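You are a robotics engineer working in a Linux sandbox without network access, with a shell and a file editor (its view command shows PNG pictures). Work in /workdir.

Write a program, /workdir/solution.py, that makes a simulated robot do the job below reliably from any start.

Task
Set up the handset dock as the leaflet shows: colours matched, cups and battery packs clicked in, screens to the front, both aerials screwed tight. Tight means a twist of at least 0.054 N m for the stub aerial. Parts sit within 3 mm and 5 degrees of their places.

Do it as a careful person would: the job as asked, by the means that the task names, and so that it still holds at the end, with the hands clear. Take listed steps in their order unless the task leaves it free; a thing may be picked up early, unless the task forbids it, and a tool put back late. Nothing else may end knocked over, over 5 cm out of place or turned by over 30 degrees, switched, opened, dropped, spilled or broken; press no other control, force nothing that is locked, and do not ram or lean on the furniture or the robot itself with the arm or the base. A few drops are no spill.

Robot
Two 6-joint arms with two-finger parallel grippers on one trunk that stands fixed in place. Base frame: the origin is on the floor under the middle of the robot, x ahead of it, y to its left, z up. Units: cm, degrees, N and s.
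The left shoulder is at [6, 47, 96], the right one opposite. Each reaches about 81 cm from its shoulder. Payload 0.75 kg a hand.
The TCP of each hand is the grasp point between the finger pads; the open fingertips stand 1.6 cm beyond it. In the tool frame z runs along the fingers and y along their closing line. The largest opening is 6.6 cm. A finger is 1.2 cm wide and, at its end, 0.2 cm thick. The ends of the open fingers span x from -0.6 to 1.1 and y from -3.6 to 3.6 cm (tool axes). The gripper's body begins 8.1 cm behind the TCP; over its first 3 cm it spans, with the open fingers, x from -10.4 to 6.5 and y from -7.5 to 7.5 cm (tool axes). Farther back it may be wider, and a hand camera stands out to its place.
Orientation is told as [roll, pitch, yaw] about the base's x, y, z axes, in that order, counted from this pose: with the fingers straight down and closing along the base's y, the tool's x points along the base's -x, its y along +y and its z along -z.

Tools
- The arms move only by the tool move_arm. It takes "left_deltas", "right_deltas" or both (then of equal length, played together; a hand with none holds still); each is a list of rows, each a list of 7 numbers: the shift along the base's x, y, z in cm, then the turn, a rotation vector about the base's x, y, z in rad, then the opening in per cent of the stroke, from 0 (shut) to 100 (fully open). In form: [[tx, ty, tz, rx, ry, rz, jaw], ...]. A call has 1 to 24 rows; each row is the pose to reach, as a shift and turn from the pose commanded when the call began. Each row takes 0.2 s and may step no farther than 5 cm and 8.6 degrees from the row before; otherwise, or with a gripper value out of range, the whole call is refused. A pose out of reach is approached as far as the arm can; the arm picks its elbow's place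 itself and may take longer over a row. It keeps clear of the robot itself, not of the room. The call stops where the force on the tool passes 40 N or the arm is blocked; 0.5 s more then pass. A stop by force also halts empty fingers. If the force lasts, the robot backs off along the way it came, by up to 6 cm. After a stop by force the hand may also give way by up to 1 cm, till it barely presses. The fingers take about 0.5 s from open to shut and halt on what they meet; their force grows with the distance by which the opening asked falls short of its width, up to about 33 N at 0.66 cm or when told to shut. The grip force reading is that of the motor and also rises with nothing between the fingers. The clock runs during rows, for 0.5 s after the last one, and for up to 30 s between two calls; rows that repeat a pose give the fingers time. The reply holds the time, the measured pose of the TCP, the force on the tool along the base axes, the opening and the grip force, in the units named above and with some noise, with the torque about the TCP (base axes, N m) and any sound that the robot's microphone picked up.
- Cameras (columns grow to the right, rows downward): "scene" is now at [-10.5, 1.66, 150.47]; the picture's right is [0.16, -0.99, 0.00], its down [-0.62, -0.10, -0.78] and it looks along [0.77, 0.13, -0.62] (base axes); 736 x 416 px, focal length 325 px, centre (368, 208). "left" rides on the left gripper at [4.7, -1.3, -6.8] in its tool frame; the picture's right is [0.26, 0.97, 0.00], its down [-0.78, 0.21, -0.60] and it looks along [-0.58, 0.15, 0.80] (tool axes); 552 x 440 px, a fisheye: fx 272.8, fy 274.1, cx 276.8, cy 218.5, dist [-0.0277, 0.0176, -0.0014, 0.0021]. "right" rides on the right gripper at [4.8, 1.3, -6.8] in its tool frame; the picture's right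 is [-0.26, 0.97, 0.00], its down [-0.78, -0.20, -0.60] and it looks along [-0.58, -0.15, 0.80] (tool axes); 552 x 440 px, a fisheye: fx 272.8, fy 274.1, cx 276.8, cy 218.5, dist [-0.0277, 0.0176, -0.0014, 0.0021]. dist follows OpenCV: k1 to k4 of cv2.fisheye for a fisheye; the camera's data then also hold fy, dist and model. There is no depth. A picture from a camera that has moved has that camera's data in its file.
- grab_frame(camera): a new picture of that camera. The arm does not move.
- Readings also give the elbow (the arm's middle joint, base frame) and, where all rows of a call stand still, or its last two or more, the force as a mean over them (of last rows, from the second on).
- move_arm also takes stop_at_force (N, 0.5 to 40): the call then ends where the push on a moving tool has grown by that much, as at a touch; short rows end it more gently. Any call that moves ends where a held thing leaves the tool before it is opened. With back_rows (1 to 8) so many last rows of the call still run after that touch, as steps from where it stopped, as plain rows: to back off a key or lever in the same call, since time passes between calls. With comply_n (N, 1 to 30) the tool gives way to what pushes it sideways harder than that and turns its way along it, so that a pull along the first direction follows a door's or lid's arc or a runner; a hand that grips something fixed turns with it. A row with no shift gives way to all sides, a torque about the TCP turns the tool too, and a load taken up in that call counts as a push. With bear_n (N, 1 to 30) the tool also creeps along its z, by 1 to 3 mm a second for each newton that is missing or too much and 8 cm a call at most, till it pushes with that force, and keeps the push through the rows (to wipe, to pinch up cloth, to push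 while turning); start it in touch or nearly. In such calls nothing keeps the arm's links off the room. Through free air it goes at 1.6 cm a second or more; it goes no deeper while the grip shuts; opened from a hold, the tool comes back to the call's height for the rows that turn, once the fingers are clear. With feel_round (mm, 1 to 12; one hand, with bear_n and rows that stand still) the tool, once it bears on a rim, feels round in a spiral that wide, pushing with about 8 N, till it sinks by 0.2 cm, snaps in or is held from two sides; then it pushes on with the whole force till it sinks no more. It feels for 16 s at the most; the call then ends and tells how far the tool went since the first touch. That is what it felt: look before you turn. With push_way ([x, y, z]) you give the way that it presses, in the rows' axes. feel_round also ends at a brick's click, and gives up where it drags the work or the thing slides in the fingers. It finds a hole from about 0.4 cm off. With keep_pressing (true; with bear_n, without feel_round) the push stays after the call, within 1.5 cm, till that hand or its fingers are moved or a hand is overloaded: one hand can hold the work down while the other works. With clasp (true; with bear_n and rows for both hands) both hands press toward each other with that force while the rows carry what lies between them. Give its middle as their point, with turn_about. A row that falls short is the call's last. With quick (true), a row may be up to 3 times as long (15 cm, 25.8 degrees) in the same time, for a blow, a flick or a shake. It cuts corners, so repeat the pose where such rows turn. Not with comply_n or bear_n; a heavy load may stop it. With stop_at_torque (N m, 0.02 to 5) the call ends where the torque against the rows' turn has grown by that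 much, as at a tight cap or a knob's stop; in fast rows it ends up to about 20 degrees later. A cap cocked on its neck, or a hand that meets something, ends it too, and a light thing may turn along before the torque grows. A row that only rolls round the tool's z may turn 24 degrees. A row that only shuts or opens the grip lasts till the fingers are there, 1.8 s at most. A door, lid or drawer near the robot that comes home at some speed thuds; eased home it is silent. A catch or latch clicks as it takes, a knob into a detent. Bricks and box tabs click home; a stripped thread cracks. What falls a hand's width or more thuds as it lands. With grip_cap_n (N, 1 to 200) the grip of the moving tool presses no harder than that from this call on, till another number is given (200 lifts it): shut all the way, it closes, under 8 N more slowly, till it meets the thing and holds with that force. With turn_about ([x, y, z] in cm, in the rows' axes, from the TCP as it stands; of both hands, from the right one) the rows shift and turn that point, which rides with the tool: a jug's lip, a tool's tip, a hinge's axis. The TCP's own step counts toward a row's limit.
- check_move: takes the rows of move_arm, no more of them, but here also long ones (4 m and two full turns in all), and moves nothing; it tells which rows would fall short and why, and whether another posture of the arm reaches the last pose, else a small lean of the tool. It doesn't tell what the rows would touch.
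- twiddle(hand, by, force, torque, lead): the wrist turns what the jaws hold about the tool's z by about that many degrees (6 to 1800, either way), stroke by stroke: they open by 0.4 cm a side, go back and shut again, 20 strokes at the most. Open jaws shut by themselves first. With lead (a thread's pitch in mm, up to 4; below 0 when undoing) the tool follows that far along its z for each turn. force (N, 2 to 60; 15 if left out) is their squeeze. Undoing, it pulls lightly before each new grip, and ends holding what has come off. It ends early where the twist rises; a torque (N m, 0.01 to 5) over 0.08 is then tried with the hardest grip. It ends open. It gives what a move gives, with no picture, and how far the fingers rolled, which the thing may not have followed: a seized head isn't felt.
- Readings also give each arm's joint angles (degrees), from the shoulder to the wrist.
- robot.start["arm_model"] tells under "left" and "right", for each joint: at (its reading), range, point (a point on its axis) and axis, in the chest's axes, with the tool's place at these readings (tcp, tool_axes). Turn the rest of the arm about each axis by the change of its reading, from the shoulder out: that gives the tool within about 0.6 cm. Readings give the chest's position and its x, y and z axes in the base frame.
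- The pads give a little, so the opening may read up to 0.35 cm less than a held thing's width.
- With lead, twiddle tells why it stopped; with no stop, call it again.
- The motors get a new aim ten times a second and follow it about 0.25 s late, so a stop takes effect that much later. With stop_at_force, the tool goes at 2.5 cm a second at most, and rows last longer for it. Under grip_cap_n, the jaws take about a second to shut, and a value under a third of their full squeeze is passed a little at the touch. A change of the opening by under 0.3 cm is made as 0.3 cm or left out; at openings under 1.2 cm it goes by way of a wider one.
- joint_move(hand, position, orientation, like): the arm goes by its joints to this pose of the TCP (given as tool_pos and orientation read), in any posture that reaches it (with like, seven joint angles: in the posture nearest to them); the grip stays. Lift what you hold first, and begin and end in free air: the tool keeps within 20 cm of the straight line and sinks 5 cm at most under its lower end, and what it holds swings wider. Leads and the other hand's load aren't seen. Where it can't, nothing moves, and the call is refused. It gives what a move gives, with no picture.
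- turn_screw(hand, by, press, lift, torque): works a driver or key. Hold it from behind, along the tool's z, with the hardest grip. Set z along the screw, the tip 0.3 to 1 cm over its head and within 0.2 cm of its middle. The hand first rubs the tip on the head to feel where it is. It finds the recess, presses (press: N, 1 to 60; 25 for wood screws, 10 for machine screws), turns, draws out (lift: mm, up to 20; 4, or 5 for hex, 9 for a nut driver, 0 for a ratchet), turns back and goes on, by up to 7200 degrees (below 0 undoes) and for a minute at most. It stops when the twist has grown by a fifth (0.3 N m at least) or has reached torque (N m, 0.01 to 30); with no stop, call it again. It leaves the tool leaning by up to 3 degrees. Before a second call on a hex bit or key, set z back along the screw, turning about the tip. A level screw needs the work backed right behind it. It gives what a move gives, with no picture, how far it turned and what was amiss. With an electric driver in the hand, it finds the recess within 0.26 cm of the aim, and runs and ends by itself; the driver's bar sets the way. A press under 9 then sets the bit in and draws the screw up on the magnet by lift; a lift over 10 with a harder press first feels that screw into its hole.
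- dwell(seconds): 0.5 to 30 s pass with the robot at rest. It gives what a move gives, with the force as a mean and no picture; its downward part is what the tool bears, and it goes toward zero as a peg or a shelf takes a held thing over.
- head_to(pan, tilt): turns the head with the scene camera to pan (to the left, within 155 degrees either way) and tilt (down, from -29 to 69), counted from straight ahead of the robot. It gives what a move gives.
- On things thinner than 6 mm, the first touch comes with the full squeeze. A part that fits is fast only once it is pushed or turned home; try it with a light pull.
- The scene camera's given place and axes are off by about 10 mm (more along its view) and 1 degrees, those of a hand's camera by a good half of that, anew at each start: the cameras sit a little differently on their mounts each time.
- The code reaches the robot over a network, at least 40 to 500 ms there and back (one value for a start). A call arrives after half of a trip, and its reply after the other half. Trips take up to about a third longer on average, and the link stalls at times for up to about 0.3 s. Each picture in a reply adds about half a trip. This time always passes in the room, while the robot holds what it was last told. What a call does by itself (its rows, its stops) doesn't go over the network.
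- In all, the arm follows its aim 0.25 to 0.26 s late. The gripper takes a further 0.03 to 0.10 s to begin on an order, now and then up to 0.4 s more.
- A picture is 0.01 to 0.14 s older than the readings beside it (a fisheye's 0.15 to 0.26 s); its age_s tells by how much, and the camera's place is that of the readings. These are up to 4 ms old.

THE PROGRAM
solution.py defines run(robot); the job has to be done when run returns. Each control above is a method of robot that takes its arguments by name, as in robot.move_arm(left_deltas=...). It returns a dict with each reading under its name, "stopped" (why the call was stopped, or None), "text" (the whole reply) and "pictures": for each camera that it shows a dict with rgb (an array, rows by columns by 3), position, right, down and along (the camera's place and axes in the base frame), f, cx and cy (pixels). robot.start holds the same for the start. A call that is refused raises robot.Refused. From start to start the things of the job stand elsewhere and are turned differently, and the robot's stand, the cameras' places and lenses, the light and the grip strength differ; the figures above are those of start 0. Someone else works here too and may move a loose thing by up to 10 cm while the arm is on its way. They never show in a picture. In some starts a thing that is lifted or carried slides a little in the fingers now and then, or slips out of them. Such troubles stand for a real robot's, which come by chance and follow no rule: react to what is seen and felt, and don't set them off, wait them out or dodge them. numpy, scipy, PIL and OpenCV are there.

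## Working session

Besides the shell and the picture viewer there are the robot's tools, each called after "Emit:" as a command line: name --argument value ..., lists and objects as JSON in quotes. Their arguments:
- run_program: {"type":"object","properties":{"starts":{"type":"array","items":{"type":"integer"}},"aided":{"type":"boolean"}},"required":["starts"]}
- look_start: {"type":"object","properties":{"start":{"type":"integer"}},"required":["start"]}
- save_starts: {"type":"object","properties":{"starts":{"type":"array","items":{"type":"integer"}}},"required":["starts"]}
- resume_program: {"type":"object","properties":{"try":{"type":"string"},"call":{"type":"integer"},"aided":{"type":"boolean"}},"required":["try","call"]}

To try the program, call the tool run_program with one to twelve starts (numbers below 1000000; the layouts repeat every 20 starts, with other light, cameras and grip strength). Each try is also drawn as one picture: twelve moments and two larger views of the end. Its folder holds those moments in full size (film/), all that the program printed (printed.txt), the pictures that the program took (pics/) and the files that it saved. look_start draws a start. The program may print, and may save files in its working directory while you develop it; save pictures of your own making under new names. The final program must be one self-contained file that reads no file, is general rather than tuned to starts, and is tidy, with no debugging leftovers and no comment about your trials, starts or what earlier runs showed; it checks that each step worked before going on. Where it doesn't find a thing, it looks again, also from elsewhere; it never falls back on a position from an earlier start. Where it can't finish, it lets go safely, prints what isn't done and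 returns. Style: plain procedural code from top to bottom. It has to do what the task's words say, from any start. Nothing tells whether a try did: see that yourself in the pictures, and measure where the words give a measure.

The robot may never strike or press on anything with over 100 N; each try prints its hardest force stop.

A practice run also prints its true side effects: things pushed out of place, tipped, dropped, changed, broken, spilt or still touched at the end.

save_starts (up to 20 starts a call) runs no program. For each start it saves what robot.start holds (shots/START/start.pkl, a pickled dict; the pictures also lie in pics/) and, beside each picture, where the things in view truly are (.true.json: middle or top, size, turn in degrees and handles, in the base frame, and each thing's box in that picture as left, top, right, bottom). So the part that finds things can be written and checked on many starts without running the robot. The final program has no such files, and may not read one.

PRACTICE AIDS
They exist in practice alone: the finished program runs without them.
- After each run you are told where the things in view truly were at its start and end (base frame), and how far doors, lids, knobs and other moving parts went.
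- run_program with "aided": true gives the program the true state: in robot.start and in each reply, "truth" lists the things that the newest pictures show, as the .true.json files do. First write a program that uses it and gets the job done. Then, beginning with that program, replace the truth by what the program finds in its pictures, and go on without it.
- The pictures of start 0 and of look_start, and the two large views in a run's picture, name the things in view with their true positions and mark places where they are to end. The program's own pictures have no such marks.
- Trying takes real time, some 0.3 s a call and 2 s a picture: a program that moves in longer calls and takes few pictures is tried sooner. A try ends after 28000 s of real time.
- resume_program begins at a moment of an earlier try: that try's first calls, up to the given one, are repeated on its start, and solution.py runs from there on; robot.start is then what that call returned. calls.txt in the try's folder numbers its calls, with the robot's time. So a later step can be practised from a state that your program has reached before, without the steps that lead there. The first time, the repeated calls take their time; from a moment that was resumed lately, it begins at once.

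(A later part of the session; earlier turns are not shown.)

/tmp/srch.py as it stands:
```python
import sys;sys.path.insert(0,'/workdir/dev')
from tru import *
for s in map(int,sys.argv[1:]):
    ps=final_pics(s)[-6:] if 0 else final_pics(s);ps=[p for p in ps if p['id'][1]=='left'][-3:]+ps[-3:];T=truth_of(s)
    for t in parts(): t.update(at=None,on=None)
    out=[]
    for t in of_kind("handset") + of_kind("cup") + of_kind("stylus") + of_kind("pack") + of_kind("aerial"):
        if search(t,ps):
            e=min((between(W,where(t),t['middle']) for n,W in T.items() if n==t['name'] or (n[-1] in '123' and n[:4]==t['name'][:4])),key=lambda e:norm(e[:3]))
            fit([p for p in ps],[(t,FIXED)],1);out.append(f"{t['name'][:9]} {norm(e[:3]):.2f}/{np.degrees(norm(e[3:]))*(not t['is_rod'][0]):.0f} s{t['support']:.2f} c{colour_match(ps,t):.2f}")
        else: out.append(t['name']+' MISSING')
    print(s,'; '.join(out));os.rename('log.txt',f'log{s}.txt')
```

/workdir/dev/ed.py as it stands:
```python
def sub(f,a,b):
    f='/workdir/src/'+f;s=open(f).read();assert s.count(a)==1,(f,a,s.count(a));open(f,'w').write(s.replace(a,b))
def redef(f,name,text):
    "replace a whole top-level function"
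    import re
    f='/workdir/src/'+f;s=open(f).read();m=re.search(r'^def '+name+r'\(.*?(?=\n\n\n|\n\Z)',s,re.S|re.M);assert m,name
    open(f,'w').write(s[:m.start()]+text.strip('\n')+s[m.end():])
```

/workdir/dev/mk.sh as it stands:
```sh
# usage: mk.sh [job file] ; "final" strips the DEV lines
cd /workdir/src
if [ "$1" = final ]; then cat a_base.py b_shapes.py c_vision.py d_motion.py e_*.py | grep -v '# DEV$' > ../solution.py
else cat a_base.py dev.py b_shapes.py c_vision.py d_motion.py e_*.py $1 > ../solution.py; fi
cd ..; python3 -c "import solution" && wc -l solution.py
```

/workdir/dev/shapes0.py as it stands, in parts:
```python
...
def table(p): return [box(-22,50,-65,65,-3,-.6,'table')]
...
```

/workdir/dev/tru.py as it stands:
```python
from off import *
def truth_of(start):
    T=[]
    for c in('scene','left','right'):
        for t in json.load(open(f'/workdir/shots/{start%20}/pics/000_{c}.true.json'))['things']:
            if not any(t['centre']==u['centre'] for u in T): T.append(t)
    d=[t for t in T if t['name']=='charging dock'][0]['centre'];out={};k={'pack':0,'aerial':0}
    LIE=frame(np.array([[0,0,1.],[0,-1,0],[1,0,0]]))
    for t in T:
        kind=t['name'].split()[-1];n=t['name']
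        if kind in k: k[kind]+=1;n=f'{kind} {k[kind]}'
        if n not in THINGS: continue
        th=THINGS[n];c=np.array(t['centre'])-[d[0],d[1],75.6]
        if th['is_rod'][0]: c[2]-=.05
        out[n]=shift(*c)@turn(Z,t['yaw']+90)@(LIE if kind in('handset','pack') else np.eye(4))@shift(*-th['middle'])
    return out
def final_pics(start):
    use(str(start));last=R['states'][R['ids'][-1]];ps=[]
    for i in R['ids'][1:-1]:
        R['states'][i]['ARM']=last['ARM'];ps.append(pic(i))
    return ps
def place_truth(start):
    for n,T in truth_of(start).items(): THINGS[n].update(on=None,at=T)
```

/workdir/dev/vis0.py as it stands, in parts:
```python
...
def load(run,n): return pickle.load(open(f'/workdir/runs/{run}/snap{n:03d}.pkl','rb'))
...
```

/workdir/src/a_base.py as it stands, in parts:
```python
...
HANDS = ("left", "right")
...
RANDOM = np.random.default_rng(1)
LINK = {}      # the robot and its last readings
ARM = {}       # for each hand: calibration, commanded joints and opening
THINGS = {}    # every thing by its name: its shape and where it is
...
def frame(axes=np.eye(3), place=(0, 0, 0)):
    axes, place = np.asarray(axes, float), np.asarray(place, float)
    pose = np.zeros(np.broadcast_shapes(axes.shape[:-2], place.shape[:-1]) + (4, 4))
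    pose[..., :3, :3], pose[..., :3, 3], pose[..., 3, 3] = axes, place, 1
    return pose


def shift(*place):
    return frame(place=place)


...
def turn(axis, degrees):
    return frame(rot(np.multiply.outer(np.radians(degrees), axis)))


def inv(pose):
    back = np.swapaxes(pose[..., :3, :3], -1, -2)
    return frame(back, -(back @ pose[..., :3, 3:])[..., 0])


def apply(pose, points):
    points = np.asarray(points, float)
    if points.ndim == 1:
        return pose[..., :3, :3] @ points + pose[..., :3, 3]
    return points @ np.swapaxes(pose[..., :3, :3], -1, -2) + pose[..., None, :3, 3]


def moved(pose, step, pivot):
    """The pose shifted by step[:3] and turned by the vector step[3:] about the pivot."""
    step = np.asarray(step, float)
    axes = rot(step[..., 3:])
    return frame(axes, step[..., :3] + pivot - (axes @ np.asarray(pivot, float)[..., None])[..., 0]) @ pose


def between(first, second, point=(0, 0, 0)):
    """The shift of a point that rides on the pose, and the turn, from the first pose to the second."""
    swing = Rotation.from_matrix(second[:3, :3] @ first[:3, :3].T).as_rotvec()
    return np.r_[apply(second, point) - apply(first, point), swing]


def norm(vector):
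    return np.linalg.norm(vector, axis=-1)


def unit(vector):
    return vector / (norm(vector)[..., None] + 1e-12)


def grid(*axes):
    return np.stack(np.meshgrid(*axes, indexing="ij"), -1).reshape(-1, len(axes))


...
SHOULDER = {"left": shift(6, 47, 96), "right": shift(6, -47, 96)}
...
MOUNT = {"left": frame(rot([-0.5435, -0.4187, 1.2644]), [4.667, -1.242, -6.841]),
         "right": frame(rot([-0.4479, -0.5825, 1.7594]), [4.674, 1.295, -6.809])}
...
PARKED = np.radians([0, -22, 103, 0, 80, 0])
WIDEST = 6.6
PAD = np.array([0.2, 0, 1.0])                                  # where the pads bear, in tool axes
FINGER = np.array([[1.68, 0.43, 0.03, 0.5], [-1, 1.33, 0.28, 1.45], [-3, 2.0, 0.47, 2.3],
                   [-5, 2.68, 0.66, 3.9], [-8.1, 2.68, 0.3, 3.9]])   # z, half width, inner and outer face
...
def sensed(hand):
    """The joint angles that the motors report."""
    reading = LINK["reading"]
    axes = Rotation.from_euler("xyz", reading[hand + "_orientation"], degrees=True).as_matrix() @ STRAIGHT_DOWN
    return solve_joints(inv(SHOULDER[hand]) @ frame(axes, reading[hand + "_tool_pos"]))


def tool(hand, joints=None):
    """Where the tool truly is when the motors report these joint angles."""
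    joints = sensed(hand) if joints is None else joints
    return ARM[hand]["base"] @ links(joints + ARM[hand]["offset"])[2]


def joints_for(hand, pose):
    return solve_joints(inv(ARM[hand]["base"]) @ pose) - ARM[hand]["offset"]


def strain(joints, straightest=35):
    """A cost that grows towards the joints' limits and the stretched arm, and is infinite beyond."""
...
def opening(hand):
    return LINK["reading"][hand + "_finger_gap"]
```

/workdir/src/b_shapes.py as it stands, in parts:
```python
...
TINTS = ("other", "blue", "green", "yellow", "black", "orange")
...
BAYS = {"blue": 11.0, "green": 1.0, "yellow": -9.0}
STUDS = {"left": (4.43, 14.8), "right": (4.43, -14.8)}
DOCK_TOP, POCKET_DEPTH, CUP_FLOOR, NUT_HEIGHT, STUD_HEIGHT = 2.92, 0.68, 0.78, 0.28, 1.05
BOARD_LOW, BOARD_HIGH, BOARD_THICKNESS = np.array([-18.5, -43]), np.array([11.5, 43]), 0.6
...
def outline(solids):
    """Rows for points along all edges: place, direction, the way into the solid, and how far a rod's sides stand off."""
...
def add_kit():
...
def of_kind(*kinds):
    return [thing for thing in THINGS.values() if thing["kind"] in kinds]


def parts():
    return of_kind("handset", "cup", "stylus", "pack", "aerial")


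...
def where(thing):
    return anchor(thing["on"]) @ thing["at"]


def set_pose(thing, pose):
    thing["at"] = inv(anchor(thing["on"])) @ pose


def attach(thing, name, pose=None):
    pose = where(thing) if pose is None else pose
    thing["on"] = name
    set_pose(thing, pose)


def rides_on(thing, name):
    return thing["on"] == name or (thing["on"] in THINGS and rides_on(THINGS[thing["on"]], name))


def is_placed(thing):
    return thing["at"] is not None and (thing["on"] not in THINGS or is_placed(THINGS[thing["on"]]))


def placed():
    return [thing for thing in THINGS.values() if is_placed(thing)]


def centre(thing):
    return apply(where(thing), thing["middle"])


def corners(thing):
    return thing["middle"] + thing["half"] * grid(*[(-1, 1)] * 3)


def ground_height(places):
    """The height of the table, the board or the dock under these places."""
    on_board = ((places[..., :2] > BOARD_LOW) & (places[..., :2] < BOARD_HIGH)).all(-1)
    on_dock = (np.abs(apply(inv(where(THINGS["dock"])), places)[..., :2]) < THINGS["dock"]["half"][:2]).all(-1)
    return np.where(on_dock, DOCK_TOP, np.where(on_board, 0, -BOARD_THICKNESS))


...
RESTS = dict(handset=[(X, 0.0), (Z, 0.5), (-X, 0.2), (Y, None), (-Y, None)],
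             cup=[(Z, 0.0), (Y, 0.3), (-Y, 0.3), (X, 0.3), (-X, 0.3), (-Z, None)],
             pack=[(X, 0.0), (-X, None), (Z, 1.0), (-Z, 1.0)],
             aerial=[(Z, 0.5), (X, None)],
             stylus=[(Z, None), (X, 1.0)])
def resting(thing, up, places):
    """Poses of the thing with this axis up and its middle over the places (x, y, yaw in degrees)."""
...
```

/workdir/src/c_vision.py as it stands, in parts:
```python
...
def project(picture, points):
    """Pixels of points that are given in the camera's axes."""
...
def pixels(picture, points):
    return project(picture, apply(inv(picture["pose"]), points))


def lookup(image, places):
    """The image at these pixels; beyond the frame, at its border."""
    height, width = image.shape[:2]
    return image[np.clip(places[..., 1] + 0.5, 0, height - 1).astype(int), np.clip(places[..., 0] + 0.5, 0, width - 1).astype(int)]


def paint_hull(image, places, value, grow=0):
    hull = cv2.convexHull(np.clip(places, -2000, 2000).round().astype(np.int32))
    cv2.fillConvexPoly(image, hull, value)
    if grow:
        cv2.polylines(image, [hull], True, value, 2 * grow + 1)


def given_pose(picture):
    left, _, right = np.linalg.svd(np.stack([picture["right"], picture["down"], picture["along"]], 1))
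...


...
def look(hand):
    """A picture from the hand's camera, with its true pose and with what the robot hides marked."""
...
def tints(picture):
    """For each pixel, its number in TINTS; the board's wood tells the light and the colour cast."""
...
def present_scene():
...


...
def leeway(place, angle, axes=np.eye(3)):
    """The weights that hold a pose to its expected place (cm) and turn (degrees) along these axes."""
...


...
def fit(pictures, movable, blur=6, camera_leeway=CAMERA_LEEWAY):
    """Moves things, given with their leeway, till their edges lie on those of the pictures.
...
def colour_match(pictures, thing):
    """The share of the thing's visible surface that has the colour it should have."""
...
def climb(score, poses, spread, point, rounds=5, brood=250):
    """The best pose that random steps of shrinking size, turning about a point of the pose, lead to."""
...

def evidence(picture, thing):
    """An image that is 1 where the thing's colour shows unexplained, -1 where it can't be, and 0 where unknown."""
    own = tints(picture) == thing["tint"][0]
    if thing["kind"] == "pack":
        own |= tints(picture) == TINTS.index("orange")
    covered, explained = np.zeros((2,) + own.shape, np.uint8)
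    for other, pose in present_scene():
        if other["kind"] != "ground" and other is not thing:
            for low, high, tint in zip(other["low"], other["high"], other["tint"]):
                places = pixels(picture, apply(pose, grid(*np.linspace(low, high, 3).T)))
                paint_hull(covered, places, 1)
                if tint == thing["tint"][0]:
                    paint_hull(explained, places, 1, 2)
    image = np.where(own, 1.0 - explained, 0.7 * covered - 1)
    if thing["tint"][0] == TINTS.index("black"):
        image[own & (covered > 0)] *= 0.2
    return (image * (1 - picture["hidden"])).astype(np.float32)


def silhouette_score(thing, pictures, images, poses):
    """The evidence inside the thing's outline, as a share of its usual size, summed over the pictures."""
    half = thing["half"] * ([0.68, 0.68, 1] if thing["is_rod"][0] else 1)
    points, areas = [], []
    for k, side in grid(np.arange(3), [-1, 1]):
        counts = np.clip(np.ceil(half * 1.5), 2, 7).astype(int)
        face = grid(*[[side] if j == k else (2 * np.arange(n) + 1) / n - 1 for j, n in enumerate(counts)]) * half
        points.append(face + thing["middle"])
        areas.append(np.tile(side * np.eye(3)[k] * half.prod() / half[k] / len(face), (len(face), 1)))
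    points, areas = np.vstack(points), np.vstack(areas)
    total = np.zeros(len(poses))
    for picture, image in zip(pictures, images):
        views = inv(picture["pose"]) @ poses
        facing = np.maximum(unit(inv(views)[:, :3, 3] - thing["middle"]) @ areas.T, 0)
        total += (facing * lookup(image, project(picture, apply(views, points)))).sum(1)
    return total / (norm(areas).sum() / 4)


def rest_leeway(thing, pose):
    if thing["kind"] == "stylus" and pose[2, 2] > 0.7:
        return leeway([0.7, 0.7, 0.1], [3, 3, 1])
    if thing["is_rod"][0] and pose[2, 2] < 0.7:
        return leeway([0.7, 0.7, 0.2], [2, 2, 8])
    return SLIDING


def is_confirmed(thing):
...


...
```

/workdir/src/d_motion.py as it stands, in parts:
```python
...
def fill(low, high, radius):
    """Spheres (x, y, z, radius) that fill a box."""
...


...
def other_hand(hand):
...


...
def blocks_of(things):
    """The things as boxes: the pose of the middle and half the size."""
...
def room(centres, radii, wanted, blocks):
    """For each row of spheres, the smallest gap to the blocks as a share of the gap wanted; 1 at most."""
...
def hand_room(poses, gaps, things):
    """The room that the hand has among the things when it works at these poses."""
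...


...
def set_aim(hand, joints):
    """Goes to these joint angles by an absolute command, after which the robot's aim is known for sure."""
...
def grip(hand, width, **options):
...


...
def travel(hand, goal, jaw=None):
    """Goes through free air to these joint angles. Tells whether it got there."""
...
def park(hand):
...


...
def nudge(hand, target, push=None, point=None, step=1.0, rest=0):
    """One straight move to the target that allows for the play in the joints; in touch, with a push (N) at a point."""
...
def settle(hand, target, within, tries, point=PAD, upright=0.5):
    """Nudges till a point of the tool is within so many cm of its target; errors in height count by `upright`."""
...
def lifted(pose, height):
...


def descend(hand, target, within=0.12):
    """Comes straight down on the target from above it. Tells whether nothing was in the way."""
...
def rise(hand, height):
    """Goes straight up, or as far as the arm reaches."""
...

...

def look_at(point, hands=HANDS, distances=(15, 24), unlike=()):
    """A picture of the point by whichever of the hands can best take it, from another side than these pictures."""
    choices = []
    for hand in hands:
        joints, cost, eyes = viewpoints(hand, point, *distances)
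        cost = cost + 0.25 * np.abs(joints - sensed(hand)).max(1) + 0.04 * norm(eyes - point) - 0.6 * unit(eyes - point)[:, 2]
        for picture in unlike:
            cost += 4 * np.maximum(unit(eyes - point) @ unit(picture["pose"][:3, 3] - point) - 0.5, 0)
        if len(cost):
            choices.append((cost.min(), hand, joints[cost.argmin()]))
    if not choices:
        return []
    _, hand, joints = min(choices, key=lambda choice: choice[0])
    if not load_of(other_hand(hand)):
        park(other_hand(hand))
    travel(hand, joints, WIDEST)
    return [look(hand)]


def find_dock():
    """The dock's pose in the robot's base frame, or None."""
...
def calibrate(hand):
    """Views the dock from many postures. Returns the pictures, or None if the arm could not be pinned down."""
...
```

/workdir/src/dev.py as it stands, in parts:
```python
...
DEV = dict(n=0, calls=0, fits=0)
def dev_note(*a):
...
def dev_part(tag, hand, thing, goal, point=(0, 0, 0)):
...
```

View /workdir/pics/m.png

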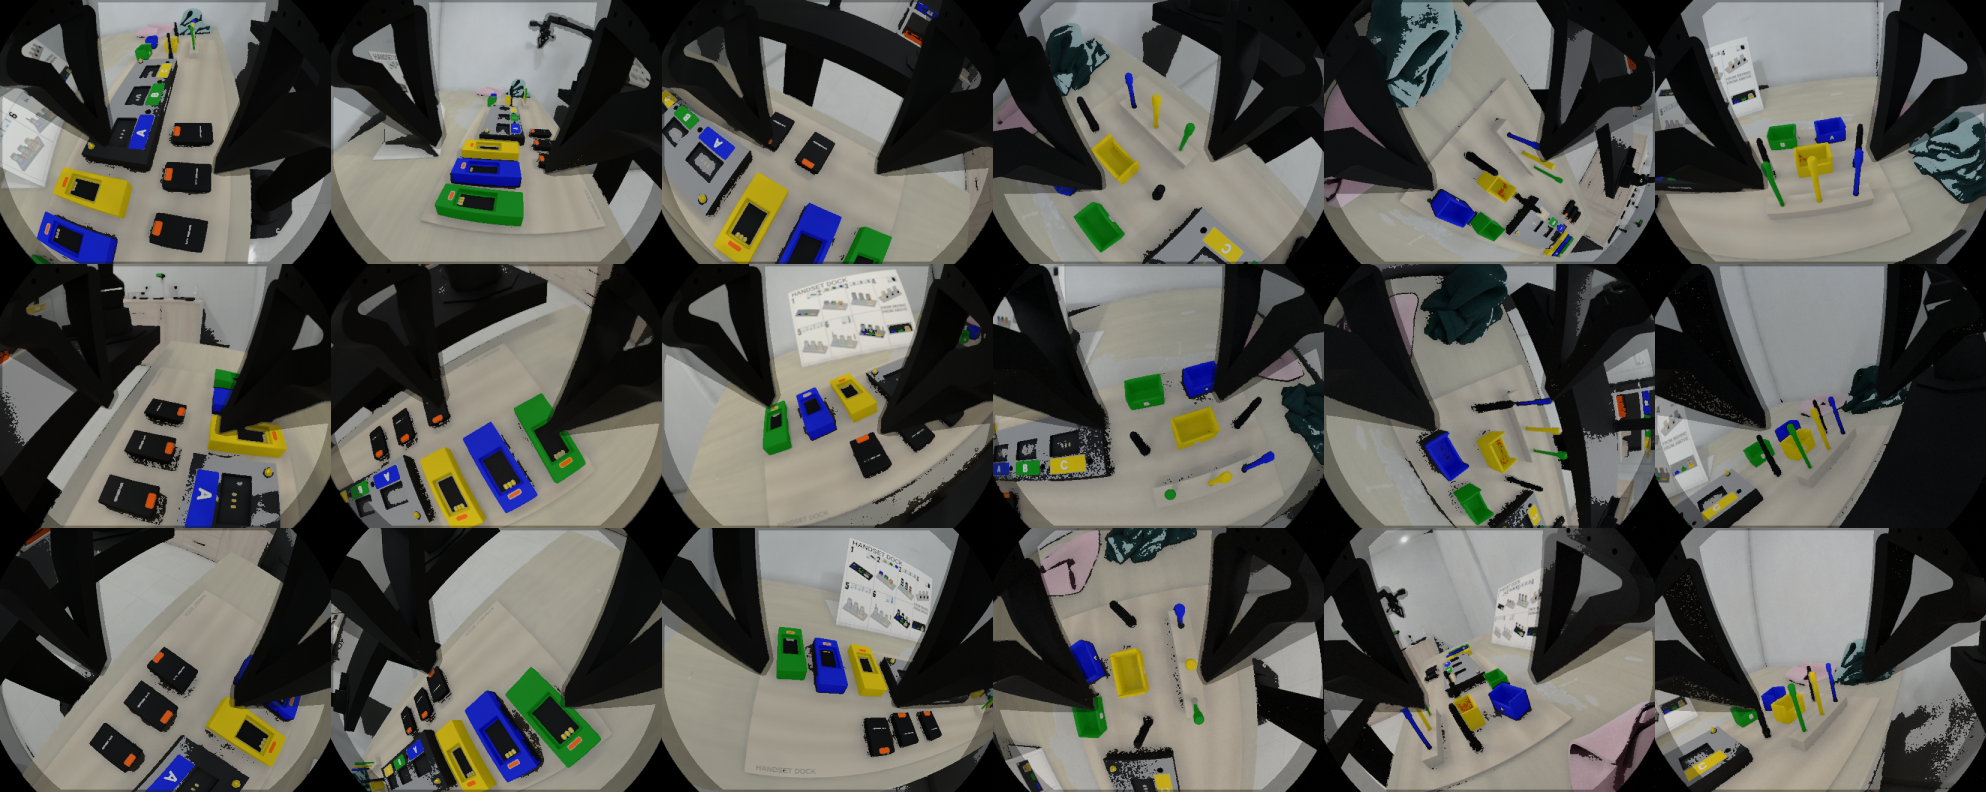

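```bash
cd /workdir; cat > /tmp/e.py <<'EOF'
import sys;sys.path.insert(0,'/workdir/dev')
from ed import *
redef('c_vision.py','evidence','''
def evidence(picture, thing):
    """An image that is 1 where the thing's colour shows unexplained, -1 where it can't be, and 0 where unknown."""
    own = tints(picture) == thing["tint"][0]
    covered, explained = np.zeros((2,) + own.shape, np.uint8)
    for other, pose in present_scene():
        if other["kind"] != "ground" and other is not thing:
            for low, high, tint in zip(other["low"], other["high"], other["tint"]):
                places = pixels(picture, apply(pose, grid(*np.linspace(low, high, 3).T)))
                paint_hull(covered, places, 1)
                if tint == thing["tint"][0]:
                    paint_hull(explained, places, 1, 2)
    image = np.where(own, 1.0 - explained, np.where(np.isin(tints(picture), thing["tint"]), 0, 0.7 * covered - 1))
    if thing["tint"][0] == TINTS.index("black"):
        image[own & (covered > 0)] *= 0.3
    return (image * (1 - picture["hidden"])).astype(np.float32)
''')
redef('c_vision.py','silhouette_score','''
def silhouette_score(thing, pictures, images, poses):
    """The evidence inside the thing's outline less that close around it, summed over the pictures."""
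    inner = thing["half"] * ([0.68, 0.68, 1] if thing["is_rod"][0] else 1)
    points, areas, is_outer = [], [], []
    for outer, k, side in grid([0, 1], np.arange(3), [-1, 1]):
        half = inner + outer * np.clip(0.7 * inner, 0.6, 1.2)
        counts = np.clip(np.ceil(half * 1.3), 2, 6).astype(int)
        face = grid(*[[side] if j == k else (2 * np.arange(n) + 1) / n - 1 for j, n in enumerate(counts)]) * half
        points.append(face + thing["middle"])
        areas.append(np.tile(side * np.eye(3)[k] * half.prod() / half[k] / len(face), (len(face), 1)))
        is_outer += [outer == 1] * len(face)
    points, areas, is_outer = np.vstack(points), np.vstack(areas), np.array(is_outer)
    total = np.zeros(len(poses))
    for picture, image in zip(pictures, images):
        views = inv(picture["pose"]) @ poses
        eyes = inv(views)[:, :3, 3] - thing["middle"]
        seen = lookup(image, project(picture, apply(views, points)))
        seen = np.where(is_outer, -0.6 * np.maximum(seen, 0), seen + 0.6 * np.maximum(seen, 0))
        total += (np.maximum(unit(eyes) @ areas.T, 0) * seen).sum(1) * np.minimum(35 / norm(eyes), 1) ** 2
    return total / (norm(areas[~is_outer]).sum() / 4)
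''')
redef('c_vision.py','search','''
def rough_guesses(thing, pictures, images, low, high):
    """The likeliest resting poses of the thing within these bounds, by its outline alone, with their merits."""
    def score(poses):
        return silhouette_score(thing, pictures, images, poses)
    spacing = 0.4 if thing["is_rod"][0] else 0.8
    places = grid(np.arange(low[0], high[0], spacing), np.arange(low[1], high[1], spacing), [0.0])
    guesses = []
    for up in [up for up in (X, Y, Z) if any(abs(up @ rest) for rest, _ in RESTS[thing["kind"]])]:
        middles = places + np.outer(ground_height(places) + up @ thing["half"], Z)
        seen = np.array([lookup(image, pixels(picture, middles)) for picture, image in zip(pictures, images)])
        votes = seen.sum(0) + 1.3 * RANDOM.random(len(places))
        if thing["kind"] == "handset":
            votes += cv2.dilate(seen.sum(0).reshape(len(np.unique(places[:, 0])), -1), np.ones((7, 7))).ravel()
        likely = places[np.argsort(-votes)[:min(450, (votes > 1.31).sum() + 1)]]
        yaws = [0] if thing["is_rod"][0] and up is Z else np.arange(0, 180, 15)
        poses = resting(thing, up, (likely[:, None] + np.outer(yaws, Z)).reshape(-1, 3))
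        scores = score(poses)
        for _ in range(3):
            if len(poses):
                near = norm(apply(poses, thing["middle"]) - apply(poses[scores.argmax()], thing["middle"])) < 4
                seeds = poses[near][np.argsort(-scores[near])[:8]]
                guesses.append(climb(score, seeds, [0.6, 0.6, 0, 0, 0, 0.12], thing["middle"], 4, 80))
                poses, scores = poses[~near], scores[~near]
    return sorted(guesses, key=lambda guess: -guess[1])


def best_flip(thing, pose, pictures):
    """Fits the thing each way round that has this outline. Returns the best credit and its pose, or (0, None)."""
    best = 0, None
    for flip in [np.eye(4), turn(X, 180)] + ([] if thing["is_rod"][0] else [turn(Y, 180), turn(Z, 180)]):
        flipped = pose @ shift(*thing["middle"]) @ flip @ shift(*-thing["middle"])
        if thing["is_rod"][0] and flipped[2, 2] < -0.7:
            continue
        set_pose(thing, flipped)
        fit(pictures, [(thing, rest_leeway(thing, flipped))], 4)
        match = colour_match(pictures, thing)
        credit = thing["shown"] * (thing["support"] - 0.45) * match ** 2
        dev_note("   guess", thing["name"], centre(thing), where(thing)[2, :3], thing["support"], thing["shown"], match, credit)  # DEV
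        if is_confirmed(thing) and match > 0.45 and credit > best[0]:
            best = credit, where(thing)
    return best


def search(thing, pictures, low=BOARD_LOW, high=BOARD_HIGH):
    """Looks for the thing, resting in any way, within these bounds. Tells whether it was found."""
    thing.update(on=None, at=None)
    images = [evidence(picture, thing) for picture in pictures]
    credit, found, first_merit = 0, None, 0
    for pose, merit in rough_guesses(thing, pictures, images, low, high)[:5]:
        if merit < max(0.25, 0.8 * first_merit):
            break
        middle = apply(pose, thing["middle"])
        if found is not None and norm(middle - apply(found, thing["middle"])) > 4:
            continue
        views = [picture for picture, image in zip(pictures, images) if silhouette_score(thing, [picture], [image], pose[None]) > 0.15]
        views = sorted(views, key=lambda picture: norm(picture["pose"][:3, 3] - middle))[:4]
        new_credit, fitted = best_flip(thing, pose, views) if views else (0, None)
        if new_credit > credit:
            credit, found, first_merit = new_credit, fitted, max(first_merit, merit)
    thing["at"] = found
    return found is not None
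''')
EOF
python3 /tmp/e.py; sh dev/mk.sh; time python3 /tmp/srch.py 100 102 107 113
```

```text
1203 solution.py
100 blue hand 0.10/0 s0.78 c0.81; green han 0.12/0 s0.90 c0.90; yellow ha 0.10/0 s0.85 c0.91; blue cup 0.03/0 s0.72 c0.74; green cup 0.01/0 s0.79 c0.96; yellow cu 0.02/1 s0.73 c0.85; blue styl 0.04/0 s0.68 c0.49; green sty 0.02/0 s0.72 c0.71; yellow st 0.04/0 s0.79 c0.77; pack 1 0.06/0 s0.83 c0.93; pack 2 0.06/0 s0.89 c0.94; pack 3 0.01/0 s0.88 c0.91; aerial 1 0.03/0 s0.88 c0.86; aerial 2 0.06/0 s0.86 c0.78
102 blue hand 0.09/0 s0.88 c0.93; green han 0.14/0 s0.89 c0.91; yellow ha 0.11/0 s0.89 c0.90; blue cup 0.14/0 s0.71 c0.72; green cup 0.18/0 s0.81 c0.89; yellow cu 0.09/0 s0.81 c0.90; blue styl 0.18/0 s0.91 c0.67; green sty 0.22/0 s0.72 c0.81; yellow st 0.24/0 s0.78 c0.89; pack 1 0.07/0 s0.89 c0.94; pack 2 0.05/0 s0.91 c0.93; pack 3 0.03/0 s0.84 c0.92; aerial 1 0.06/0 s0.93 c0.88; aerial 2 0.03/0 s0.89 c0.84
107 blue hand 0.17/0 s0.88 c0.70; green han 0.11/0 s0.90 c0.87; yellow ha 0.16/0 s0.95 c0.91; blue cup 0.09/0 s0.73 c0.84; green cup 0.10/0 s0.84 c0.88; yellow cu 0.12/0 s0.74 c0.86; blue styl 0.30/0 s0.83 c0.59; green sty 0.26/0 s0.89 c0.58; yellow st 0.26/0 s0.82 c0.89; pack 1 0.08/1 s0.80 c0.92; pack 2 0.08/0 s0.85 c0.89; pack 3 0.11/0 s0.93 c0.88; aerial 1 0.11/0 s0.87 c0.81; aerial 2 0.10/0 s0.84 c0.84
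113 blue hand 0.09/0 s0.78 c0.77; green han 0.11/0 s0.86 c0.86; yellow ha 0.13/0 s0.90 c0.89; blue cup 0.11/0 s0.69 c0.83; green cup 0.10/0 s0.81 c0.94; yellow cu 0.10/0 s0.82 c0.85; blue styl 0.11/0 s0.73 c0.60; green sty 0.14/0 s0.82 c0.68; yellow st 0.13/0 s0.93 c0.86; pack 1 0.03/0 s0.81 c0.93; pack 2 0.02/0 s0.88 c0.92; pack 3 0.04/0 s0.92 c0.90; aerial 1 0.10/0 s0.95 c0.90; aerial 2 0.15/0 s0.94 c0.87
real	0m47.979s
user	1m8.783s
sys	0m0.411s
```

```bash
cd /workdir/src; rm e_job.py; cat > e_a_plan.py <<'EOF'


# ---------------------------------------------------------------- planning grasps

# For each kind: closing axis, width, the point between the pads, how far the fingertips reach past it, and a cost.
GRIPS = dict(
    handset=[(Y, 5.2, (0, 0, z), 0.7, 0.06 * abs(z - 6.5)) for z in (3, 5, 7, 9, 11)],
    cup=[(X, 3.8, (0, y, 1.8), 0.7, 0.3 * abs(y)) for y in (-1.5, 0, 1.5)] + [(X, 3.8, (0, 0, 2.1), 0.1, 0.7)]
    + [(Z, 4.2, (0, y, 2.1), 0.5, 0.7) for y in (-2.85, 2.85)] + [(Y, 6.2, (0, 0, 2.1), 0.6, 1.5)],
    pack=[(Y, 4.2, (1.55, 0, z), 0.65, 0.3 * abs(z)) for z in (-1.5, 0, 1.5)]
    + [(Y, 4.2, (1.15, 0, z), 0.15, 1.0) for z in (-1.5, 1.5)],
    stylus=[(Y, 0.98, (0, 0, 9.0), 0.7, 0.1), (Y, 0.74, (0, 0, 6.8), 0.7, 0), (Y, 0.74, (0, 0, 6), 0.1, 0.7)],
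    aerial=[(Y, 1.08, (0, 0, z), 0.7, 0.04 * abs(z - 6)) for z in (7.6, 6)] + [(Y, 1.08, (0, 0, 5.5), 0.2, 0.7)])


def grasps_of(thing):
    """Tool poses in the thing's axes, with the widths, the openings to come with, and the costs."""
    poses, widths, costs = [], [], []
    for closing, width, point, past, cost in GRIPS[thing["kind"]]:
        for side in (closing, -closing):
            along = np.roll(closing, 1)
            axes = turn(closing, np.arange(0, 360, 15)) @ frame(np.c_[np.cross(side, along), side, along])
            poses += list(shift(*point) @ axes @ shift(-PAD[0], 0, past - FINGER[0, 0]))
            widths, costs = widths + [width] * len(axes), costs + [cost] * len(axes)
    poses, widths = np.array(poses), np.array(widths)
    jaws = np.minimum(widths + 2.4, WIDEST)
    own = hand_room(where(thing) @ poses, jaws, [other for other in placed() if other is thing or rides_on(other, thing["name"])])
    keep = own > 0.25
    return dict(pose=poses[keep], width=widths[keep], jaw=jaws[keep], cost=(costs + (1 - own) ** 2)[keep])


def spins_of(thing):
    """The turns that leave the thing looking the same."""
    return turn(Z, np.arange(0, 360, 15 if thing["is_rod"][0] else 360))


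def hover_height(thing, poses, tools):
    """How far above these tool poses the fingertips, and the thing in them, are clear of what they work on."""
    top = apply(poses, corners(thing))[..., 2].max(-1)
    return np.maximum(top - apply(tools, FINGER[0, 0] * Z)[..., 2] + 1.5, 4.5)


def rate(hand, thing, tools, jaws, heights):
    """What it costs the hand to work on the thing at these tool poses and come from so far above them."""
    cost = np.full(len(tools), np.inf)
    index = np.flatnonzero(tools[:, 2, 2] < 0.2)
    cost[index] = strain(joints_for(hand, tools[index])) + 0.15 * (1 + tools[index, 2, 2])
    index = np.flatnonzero(np.isfinite(cost))
    cost[index] += 0.3 * strain(joints_for(hand, lifted(tools[index], heights[index])), 26)
    index = np.flatnonzero(np.isfinite(cost))
    others = [other for other in placed() if other is not thing and not rides_on(other, thing["name"])]
    for some in np.array_split(index, 1 + len(index) // 3000):
        space = hand_room(tools[some], jaws[some], others)
        cost[some] += np.where(space > 0.2, 2 * (1 - space) ** 2, np.inf)
    return cost


def rate_grasps(hand, thing, poses, grasps):
    """For each pose of the thing and each grasp, the least cost, and the pose spun so as to have it."""
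    spun = poses[:, None, None] @ spins_of(thing)[:, None]
    tools = spun @ grasps["pose"]
    shape = tools.shape[:3]
    cost = rate(hand, thing, tools.reshape(-1, 4, 4), np.broadcast_to(grasps["jaw"], shape).ravel(),
                hover_height(thing, spun, tools).ravel()).reshape(shape)
    return cost.min(1), spun[np.arange(len(poses))[:, None], cost.argmin(1), 0]


def free_stations(thing):
    """Poses in which the thing could be set down on the board for a new grasp, and their costs."""
    spheres = fill(thing["middle"] - thing["half"], thing["middle"] + thing["half"], min(thing["half"].min(), 1.3))
    blocks = blocks_of(other for other in placed()
                       if other["kind"] != "ground" and other is not thing and not rides_on(other, thing["name"]))
    poses, costs = [], []
    for up, cost in RESTS[thing["kind"]]:
        if cost is not None:
            yaws = [0] if thing["is_rod"][0] and up is Z else np.arange(0, 360, 30)
            some = resting(thing, up, grid([-12.5, 0], np.arange(-36, 37, 6.0), yaws))
            keep = (ground_height(apply(some, corners(thing)) * 1.02) == 0).all(1)
            keep &= room(apply(some, spheres[:, :3]), spheres[:, 3], np.full(len(spheres), 2.2), blocks) >= 1
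            poses += list(some[keep])
            costs += [cost] * keep.sum()
    return np.array(poses).reshape(-1, 4, 4), np.array(costs)


def plan(thing, goal):
    """The first move on the cheapest way to bring the thing to the goal, setting it down for new grasps if need be.

    Returns the hand, the grasp, the poses to take it from and to, and whether that is the goal; None if there is no way.
    """
    grasps = grasps_of(thing)
    poses, rest_costs = np.array([where(thing), goal]), np.zeros(2)
    for with_stations in (False, True):
        if with_stations:
            poses, rest_costs = (np.concatenate(pair) for pair in zip((poses, rest_costs), free_stations(thing)))
        costs, spun = (np.stack(column, 1) for column in zip(*[rate_grasps(hand, thing, poses, grasps) for hand in HANDS]))
        costs = costs + grasps["cost"] / 2
        costs[0] += thing.get("shunned", 0)
        costs[1] = 1.5 * costs[1] + 0.8 * grasps["cost"] + 0.4 * (1 + (goal @ grasps["pose"])[:, 2, 2])
        to_go = np.full(len(poses), np.inf)
        to_go[1] = 0
        for _ in range(3 * with_stations):
            onward = (costs + to_go[:, None, None]).min(0)
            to_go[2:] = (costs[2:] + onward).min((1, 2)) + 1.5 + rest_costs[2:]
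        total = costs[0] + costs + (to_go + 0.01 * norm(poses[:, :3, 3] - poses[0, :3, 3]))[:, None, None]
        if total.min() < 2:
            break
    if not np.isfinite(total.min()):
        return None
    stop, side, k = np.unravel_index(total.argmin(), total.shape)
    grasp = {key: value[k] for key, value in grasps.items()}
    dev_note("plan", thing["name"], HANDS[side], "total", total.min(), "pick", costs[0, side, k], "place", costs[stop, side, k], "to", apply(poses[stop], thing["middle"]), poses[stop][2, :3], "grasp", apply(grasp["pose"], PAD), "dir", (spun[0, side, k] @ grasp["pose"])[:3, 2], (spun[stop, side, k] @ grasp["pose"])[:3, 2], np.degrees(joints_for(HANDS[side], spun[stop, side, k] @ grasp["pose"])).round())  # DEV
    return HANDS[side], grasp, spun[0, side, k], spun[stop, side, k], stop == 1
EOF
cat > e_b_handle.py <<'EOF'


# ---------------------------------------------------------------- handling parts

def confirm(thing, pictures, blur=8):
    """Fits a loose thing to new pictures; where it isn't as expected, searches them. Tells whether it was seen."""
    before = centre(thing)
    fit(pictures, [(thing, rest_leeway(thing, where(thing)))], blur)
    if is_confirmed(thing) and colour_match(pictures, thing) > 0.5:
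        return True
    return search(thing, pictures, before[:2] - 12, before[:2] + 12)


def find(thing, near):
    """Looks for a thing from several sides, first near this place and then all over the table."""
    pictures = []
    for _ in range(3):
        pictures += look_at(near * [1, 1, 0] + 2 * Z, HANDS, (24, 34), pictures)
        if len(pictures) > 1 and search(thing, pictures, near[:2] - 14, near[:2] + 14):
            return True
    for _ in range(2):
        for x, y in grid([-12, 6], [-36, -18, 0, 18, 36]):
            pictures += look_at(np.array([x, y, 2.0]), HANDS, (26, 36), pictures[-1:])
        if search(thing, pictures) or search(thing, pictures, (-23, -55), (30, 55)):
            return True
    return False


def holds(hand, thing):
    return thing["on"] == hand and opening(hand) > min(0.8 * thing["half"].min(), 0.3)


def in_fingers(hand):
    """The leeway of a thing in the fingers: it can slide and turn between the pads, but hardly across them."""
    return leeway([0.25, 0.08, 0.25], [1.5, 4, 1.5], tool(hand)[:3, :3])


def inspect(hand, thing, beside=()):
    """Sees how the thing lies in the fingers, and where these others lie. Tells whether it is still held."""
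    if not holds(hand, thing):
        return False
    picture, before = look(hand), thing["at"]
    others = [(other, leeway([0.25, 0.25, 0.02], [0.1, 0.1, 1.5])) for other in beside]
    fit([picture], [(thing, in_fingers(hand))] + others, 8)
    if not is_confirmed(thing):
        thing["at"], images = before, [evidence(picture, thing)]
        axes, pad = tool(hand), apply(tool(hand), PAD)
        steps = RANDOM.normal(size=(600, 6)) * [0.8, 0, 0.8, 0, 0.35, 0]
        poses = moved(where(thing), np.c_[steps[:, :3] @ axes[:3, :3].T, steps[:, 3:] @ axes[:3, :3].T], pad)
        scores = silhouette_score(thing, [picture], images, poses)
        best = 0, before
        for pose in poses[np.argsort(-scores)[:4]]:
            set_pose(thing, pose)
            fit([picture], [(thing, in_fingers(hand) / 4)], 14)
            best = max(best, (thing["support"], thing["at"]), key=lambda pair: pair[0])
        thing["support"], thing["at"] = best
    return is_confirmed(thing)


def pick(hand, thing, grasp):
    """Takes the thing with this grasp and lifts it. Tells whether the hand then holds it."""
    planned = where(thing) @ grasp["pose"]
    height = hover_height(thing, where(thing), planned)
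    park(other_hand(hand))
    if not travel(hand, joints_for(hand, lifted(planned, height)), grasp["jaw"]):
        return False
    for stage in ("over", "at"):
        if not confirm(thing, [look(hand)]):
            break
        targets = where(thing) @ spins_of(thing) @ grasp["pose"]
        target = min(targets, key=lambda pose: norm(between(planned, pose)[3:]))
        error = between(planned, target, PAD)
        if norm(error[:3]) > (1.0 if stage == "over" else 0.5) or norm(error[3:]) > 0.2:
            break
        planned = target
        if stage == "over" and not descend(hand, lifted(target, 0.1), 0.2):
            break
        if stage == "at":
            settle(hand, target, 0.13, 5, upright=0.7)
            grip(hand, 0, grip_cap_n=200)
            if abs(opening(hand) + 0.1 - grasp["width"]) > 0.35:
                grip(hand, grasp["jaw"])
                break
            attach(thing, hand, target @ inv(grasp["pose"]))
            error = between(target, tool(hand), PAD)
            across = tool(hand)[:3, 1]
            error = np.r_[across * (error[:3] @ across), error[3:] - across * (error[3:] @ across)]
            set_pose(thing, moved(where(thing), error, apply(target, PAD)))
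            rise(hand, height)
            return True
    rise(hand, planned[2, 3] + height - tool(hand)[2, 3])
    return False


def carry(hand, thing, pose, beside=()):
    """Brings the held thing over this pose. Tells whether it got there with it."""
    target = pose @ inv(thing["at"])
    height = hover_height(thing, pose, target)
    for share in (1, 0.85, 0.7):
        joints = joints_for(hand, lifted(target, share * height))
        if np.isfinite(strain(joints, 20)):
            return travel(hand, joints) and inspect(hand, thing, beside)
    return False


def let_go(hand, thing, jaw, onto=None):
    """Eases the hand, opens it and draws it up."""
    nudge(hand, tool(hand), push=np.zeros(3))
    height = hover_height(thing, where(thing), tool(hand))
    attach(thing, onto)
    grip(hand, jaw)
    rise(hand, height)


def put_down(hand, thing, pose, jaw):
    """Sets the held thing, which hangs over this pose, down in it."""
    target = pose @ inv(thing["at"])
    foot = apply(inv(target), apply(pose, thing["middle"]) * [1, 1, 0])
    descend(hand, lifted(target, 0.3), 0.25)
    settle(hand, lifted(target, 0.4), 0.2, 3, foot)
    for depth in (0, 0.15, 0.4, 0.7):
        before = tool(hand)[2, 3]
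        nudge(hand, lifted(target, -depth), push=np.zeros(3))
        dev_part("down", hand, thing, pose)  # DEV
        if tool(hand)[2, 3] < target[2, 3] - 0.1 or (depth > 0 and tool(hand)[2, 3] > max(before - 0.03, 0) and tool(hand)[2, 3] < target[2, 3] + 0.3):
            break
    let_go(hand, thing, jaw)
    set_pose(thing, moved(pose, np.r_[(centre(thing) - apply(pose, thing["middle"])) * [1, 1, 0], 0, 0, 0], np.zeros(3)))


def lose(hand, thing):
    """Gives up on the thing being in the hand, and looks for it."""
    near = centre(thing)
    thing.update(on=None, at=None)
    grip(hand, WIDEST)
    return find(thing, near)


def fetch(thing, goal_of, beside):
    """Brings a loose thing over its goal. Returns the hand that holds it there and the opening to let go with, or None."""
    for _ in range(12):
        if not is_placed(thing) and not find(thing, thing["last_seen"]):
            return None
        thing["last_seen"] = centre(thing)
        move = plan(thing, goal_of())
        if move is None:
            return None
        hand, grasp, start, stop, is_goal = move
        set_pose(thing, start)
        if not pick(hand, thing, grasp):
            continue
        if not carry(hand, thing, stop, beside if is_goal else ()):
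            dev_note("LOST", thing["name"], opening(hand))  # DEV
            lose(hand, thing)
        elif is_goal:
            return hand, grasp["jaw"], stop
        else:
            put_down(hand, thing, stop, grasp["jaw"])
            confirm(thing, [look(hand)])
    return None
EOF
cat > e_c_job.py <<'EOF'


# ---------------------------------------------------------------- the job

def wake(robot):
    LINK.update(robot=robot, reading=robot.start, clicks=0, unknown=13)
    add_kit()
    for hand in HANDS:
        ARM[hand] = dict(base=SHOULDER[hand], offset=np.zeros(6), mount=MOUNT[hand], aim=sensed(hand), astray=True,
                         bias=np.radians([0, 0.2, -0.7, 0, 0, 0]), jaw=WIDEST)
        ARM[hand]["given_mount"] = inv(tool(hand)) @ given_pose(robot.start["pictures"][hand])


def survey():
    """Finds the dock, calibrates the arms on it and looks for all parts. Tells whether work can begin."""
    for hand in HANDS:
        set_aim(hand, PARKED)
    dock = find_dock()
    if dock is None:
        return False
    for hand in HANDS:
        ARM[hand]["base"] = inv(dock) @ SHOULDER[hand]
    pictures = []
    for hand, side in zip(HANDS, (1, -1)):
        if not calibrate(hand):
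            return False
        for x, y in ((-10, 16), (2, 24), (2, 35), (-9, 32)):
            pictures += look_at(np.array([x, side * y, 2.0]), [hand], (27, 34), pictures[-1:], steep=3)
        park(hand)
    for kind in ("handset", "cup", "stylus", "pack", "aerial"):
        for thing in of_kind(kind):
            thing["last_seen"] = centre(thing) if search(thing, pictures) else np.zeros(3)
            dev_note(thing["name"], thing["last_seen"])  # DEV
    if all(is_placed(thing) for thing in parts()):
        LINK["unknown"] = 0
    return True


def cup_seat(colour):
    return where(THINGS["dock"]) @ shift(0, BAYS[colour], DOCK_TOP - POCKET_DEPTH)


def handset_seat(colour):
    return cup_seat(colour) @ shift(0, 0, CUP_FLOOR)


def pack_seat(handset, proud=0.0):
    return where(handset) @ shift(0.42 + proud, 0, 7.2)


def stylus_seat(colour):
    return where(THINGS["dock"]) @ shift(-3.6, BAYS[colour] - 5, DOCK_TOP - 2.0)


def aerial_seat(side):
    return where(THINGS["dock"]) @ shift(*STUDS[side], DOCK_TOP + NUT_HEIGHT)
EOF
python3 - <<'EOF'
import sys;sys.path.insert(0,'/workdir/dev')
from ed import *
sub('d_motion.py','unlike=()):','unlike=(), steep=1):')
sub('d_motion.py','- 0.6 * unit(eyes - point)[:, 2]','- steep * unit(eyes - point)[:, 2]')
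EOF
cd ..; sh dev/mk.sh; cat > dev/dry.py <<'EOF'
"""plans the whole job on true layouts with ideal arms"""
from tru import *
import time
def ideal(s):
    THINGS.clear();add_kit();place_truth(s)
    d=[t for t in json.load(open(f'/workdir/shots/{s%20}/pics/000_scene.true.json'))['things'] if t['name']=='charging dock'][0]['centre']
    LINK.update(reading={'t':0},unknown=0)
    for h in HANDS: ARM[h]=dict(base=shift(-d[0],-d[1],-75.6)@SHOULDER[h],offset=np.zeros(6),mount=MOUNT[h])
    return d
def go(t,goal,onto):
    out=[]
    for k in range(5):
        m=plan(t,goal)
        if m is None: out.append('NONE');break
        h,g,a,b,fin=m;attach(t,None,b);T=b@g['pose'];q=np.degrees(joints_for(h,T))
        out.append(f"{h[0]}{np.degrees(np.arccos(-(a@g['pose'])[2,2])):.0f}>{np.degrees(np.arccos(-T[2,2])):.0f}"+(f"/J3 {q[2]:.0f}" if fin else ''))
        if fin: break
    attach(t,onto,goal);return t['name'][:2]+t['kind'][0]+':'+','.join(out)
if __name__=='__main__':
  for s in map(int,sys.argv[1:]):
    open('log.txt','w');d=ideal(s);t0=time.process_time();o=[]
    if not all(is_placed(t) for t in parts()): print(s,'incomplete truth',[t['name'] for t in parts() if not is_placed(t)])
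    for c in('green','blue','yellow'): o.append(go(THINGS[c+' cup'],cup_seat(c),'dock'))
    for c,n in zip(('yellow','blue','green'),'123'): o.append(go(THINGS['pack '+n],pack_seat(THINGS[c+' handset'],.4),c+' handset'))
    for c in('green','yellow','blue'): o.append(go(THINGS[c+' handset'],handset_seat(c),'dock'))
    for c in('blue','green','yellow'): o.append(go(THINGS[c+' stylus'],stylus_seat(c),'dock'))
    for c,n in(('left','1'),('right','2')): o.append(go(THINGS['aerial '+n],aerial_seat(c),'dock'))
    print(s,d[:2],f'{time.process_time()-t0:.0f}s',' '.join(o));os.rename('log.txt',f'dry{s}.txt')
EOF
OMP_NUM_THREADS=1 python3 dev/dry.py 0 2 10 13
```

```text
1502 solution.py
0 [56.5, 1.0] 4s grc:r30>30,l45>45/J3 44 blc:r15>15,l30>30/J3 55 yec:r0>0,r45>45/J3 56 pap:l15>15/J3 64 pap:l15>15/J3 76 pap:l0>0/J3 63 grh:l0>90,l60>60/J3 58 yeh:l15>15,l30>60,r45>45/J3 69 blh:l0>90,l45>45/J3 79 bls:r45>45/J3 46 grs:r30>30/J3 59 yes:r15>15/J3 68 aea:r15>15,l45>45/J3 66 aea:r30>30/J3 58
2 [41.5, 1.0] 3s grc:r15>15/J3 55 blc:r0>0,l15>15/J3 65 yec:r0>0/J3 69 pap:l0>0/J3 93 pap:l0>0/J3 103 pap:l0>0/J3 109 grh:l30>60,l15>15/J3 60 yeh:l15>75,r45>45/J3 97 blh:l30>60,l45>45/J3 106 bls:r30>30/J3 57 grs:r15>15/J3 73 yes:r15>15/J3 103 aea:rnan>nan,l15>15/J3 67 aea:rnan>0/J3 69
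10 [46.5, 6.0] 3s grc:r0>0,l15>15/J3 67 blc:r0>nan,l15>15/J3 66 yec:r15>15/J3 61 pap:l0>0/J3 86 pap:l0>0/J3 94 pap:l0>0/J3 98 grh:l15>75,l15>15/J3 64 yeh:l15>75,l45>45/J3 54 blh:l30>60,l45>45/J3 109 bls:r45>45/J3 52 grs:r30>30/J3 66 yes:r15>15/J3 82 aea:rnan>nan,l15>15/J3 64 aea:r15>15/J3 60
13 [46.5, -4.0] 2s grc:r15>15/J3 56 blc:r0>0,l15>15/J3 67 yec:r0>0/J3 69 pap:l0>0/J3 70 pap:l0>0/J3 84 pap:l0>0/J3 93 grh:l15>75,r30>30/J3 65 yeh:l15>75,r45>45/J3 101 blh:l15>75,l45>45/J3 87 bls:r30>30/J3 66 grs:r15>15/J3 77 yes:r15>15/J3 102 aea:rnan>nan,l30>30/J3 62 aea:rnan>0/J3 65/workdir/dev/dry.py:16: RuntimeWarning: invalid value encountered in arccos
  out.append(f"{h[0]}{np.degrees(np.arccos(-(a@g['pose'])[2,2])):.0f}>{np.degrees(np.arccos(-T[2,2])):.0f}"+(f"/J3 {q[2]:.0f}" if fin else ''))
```

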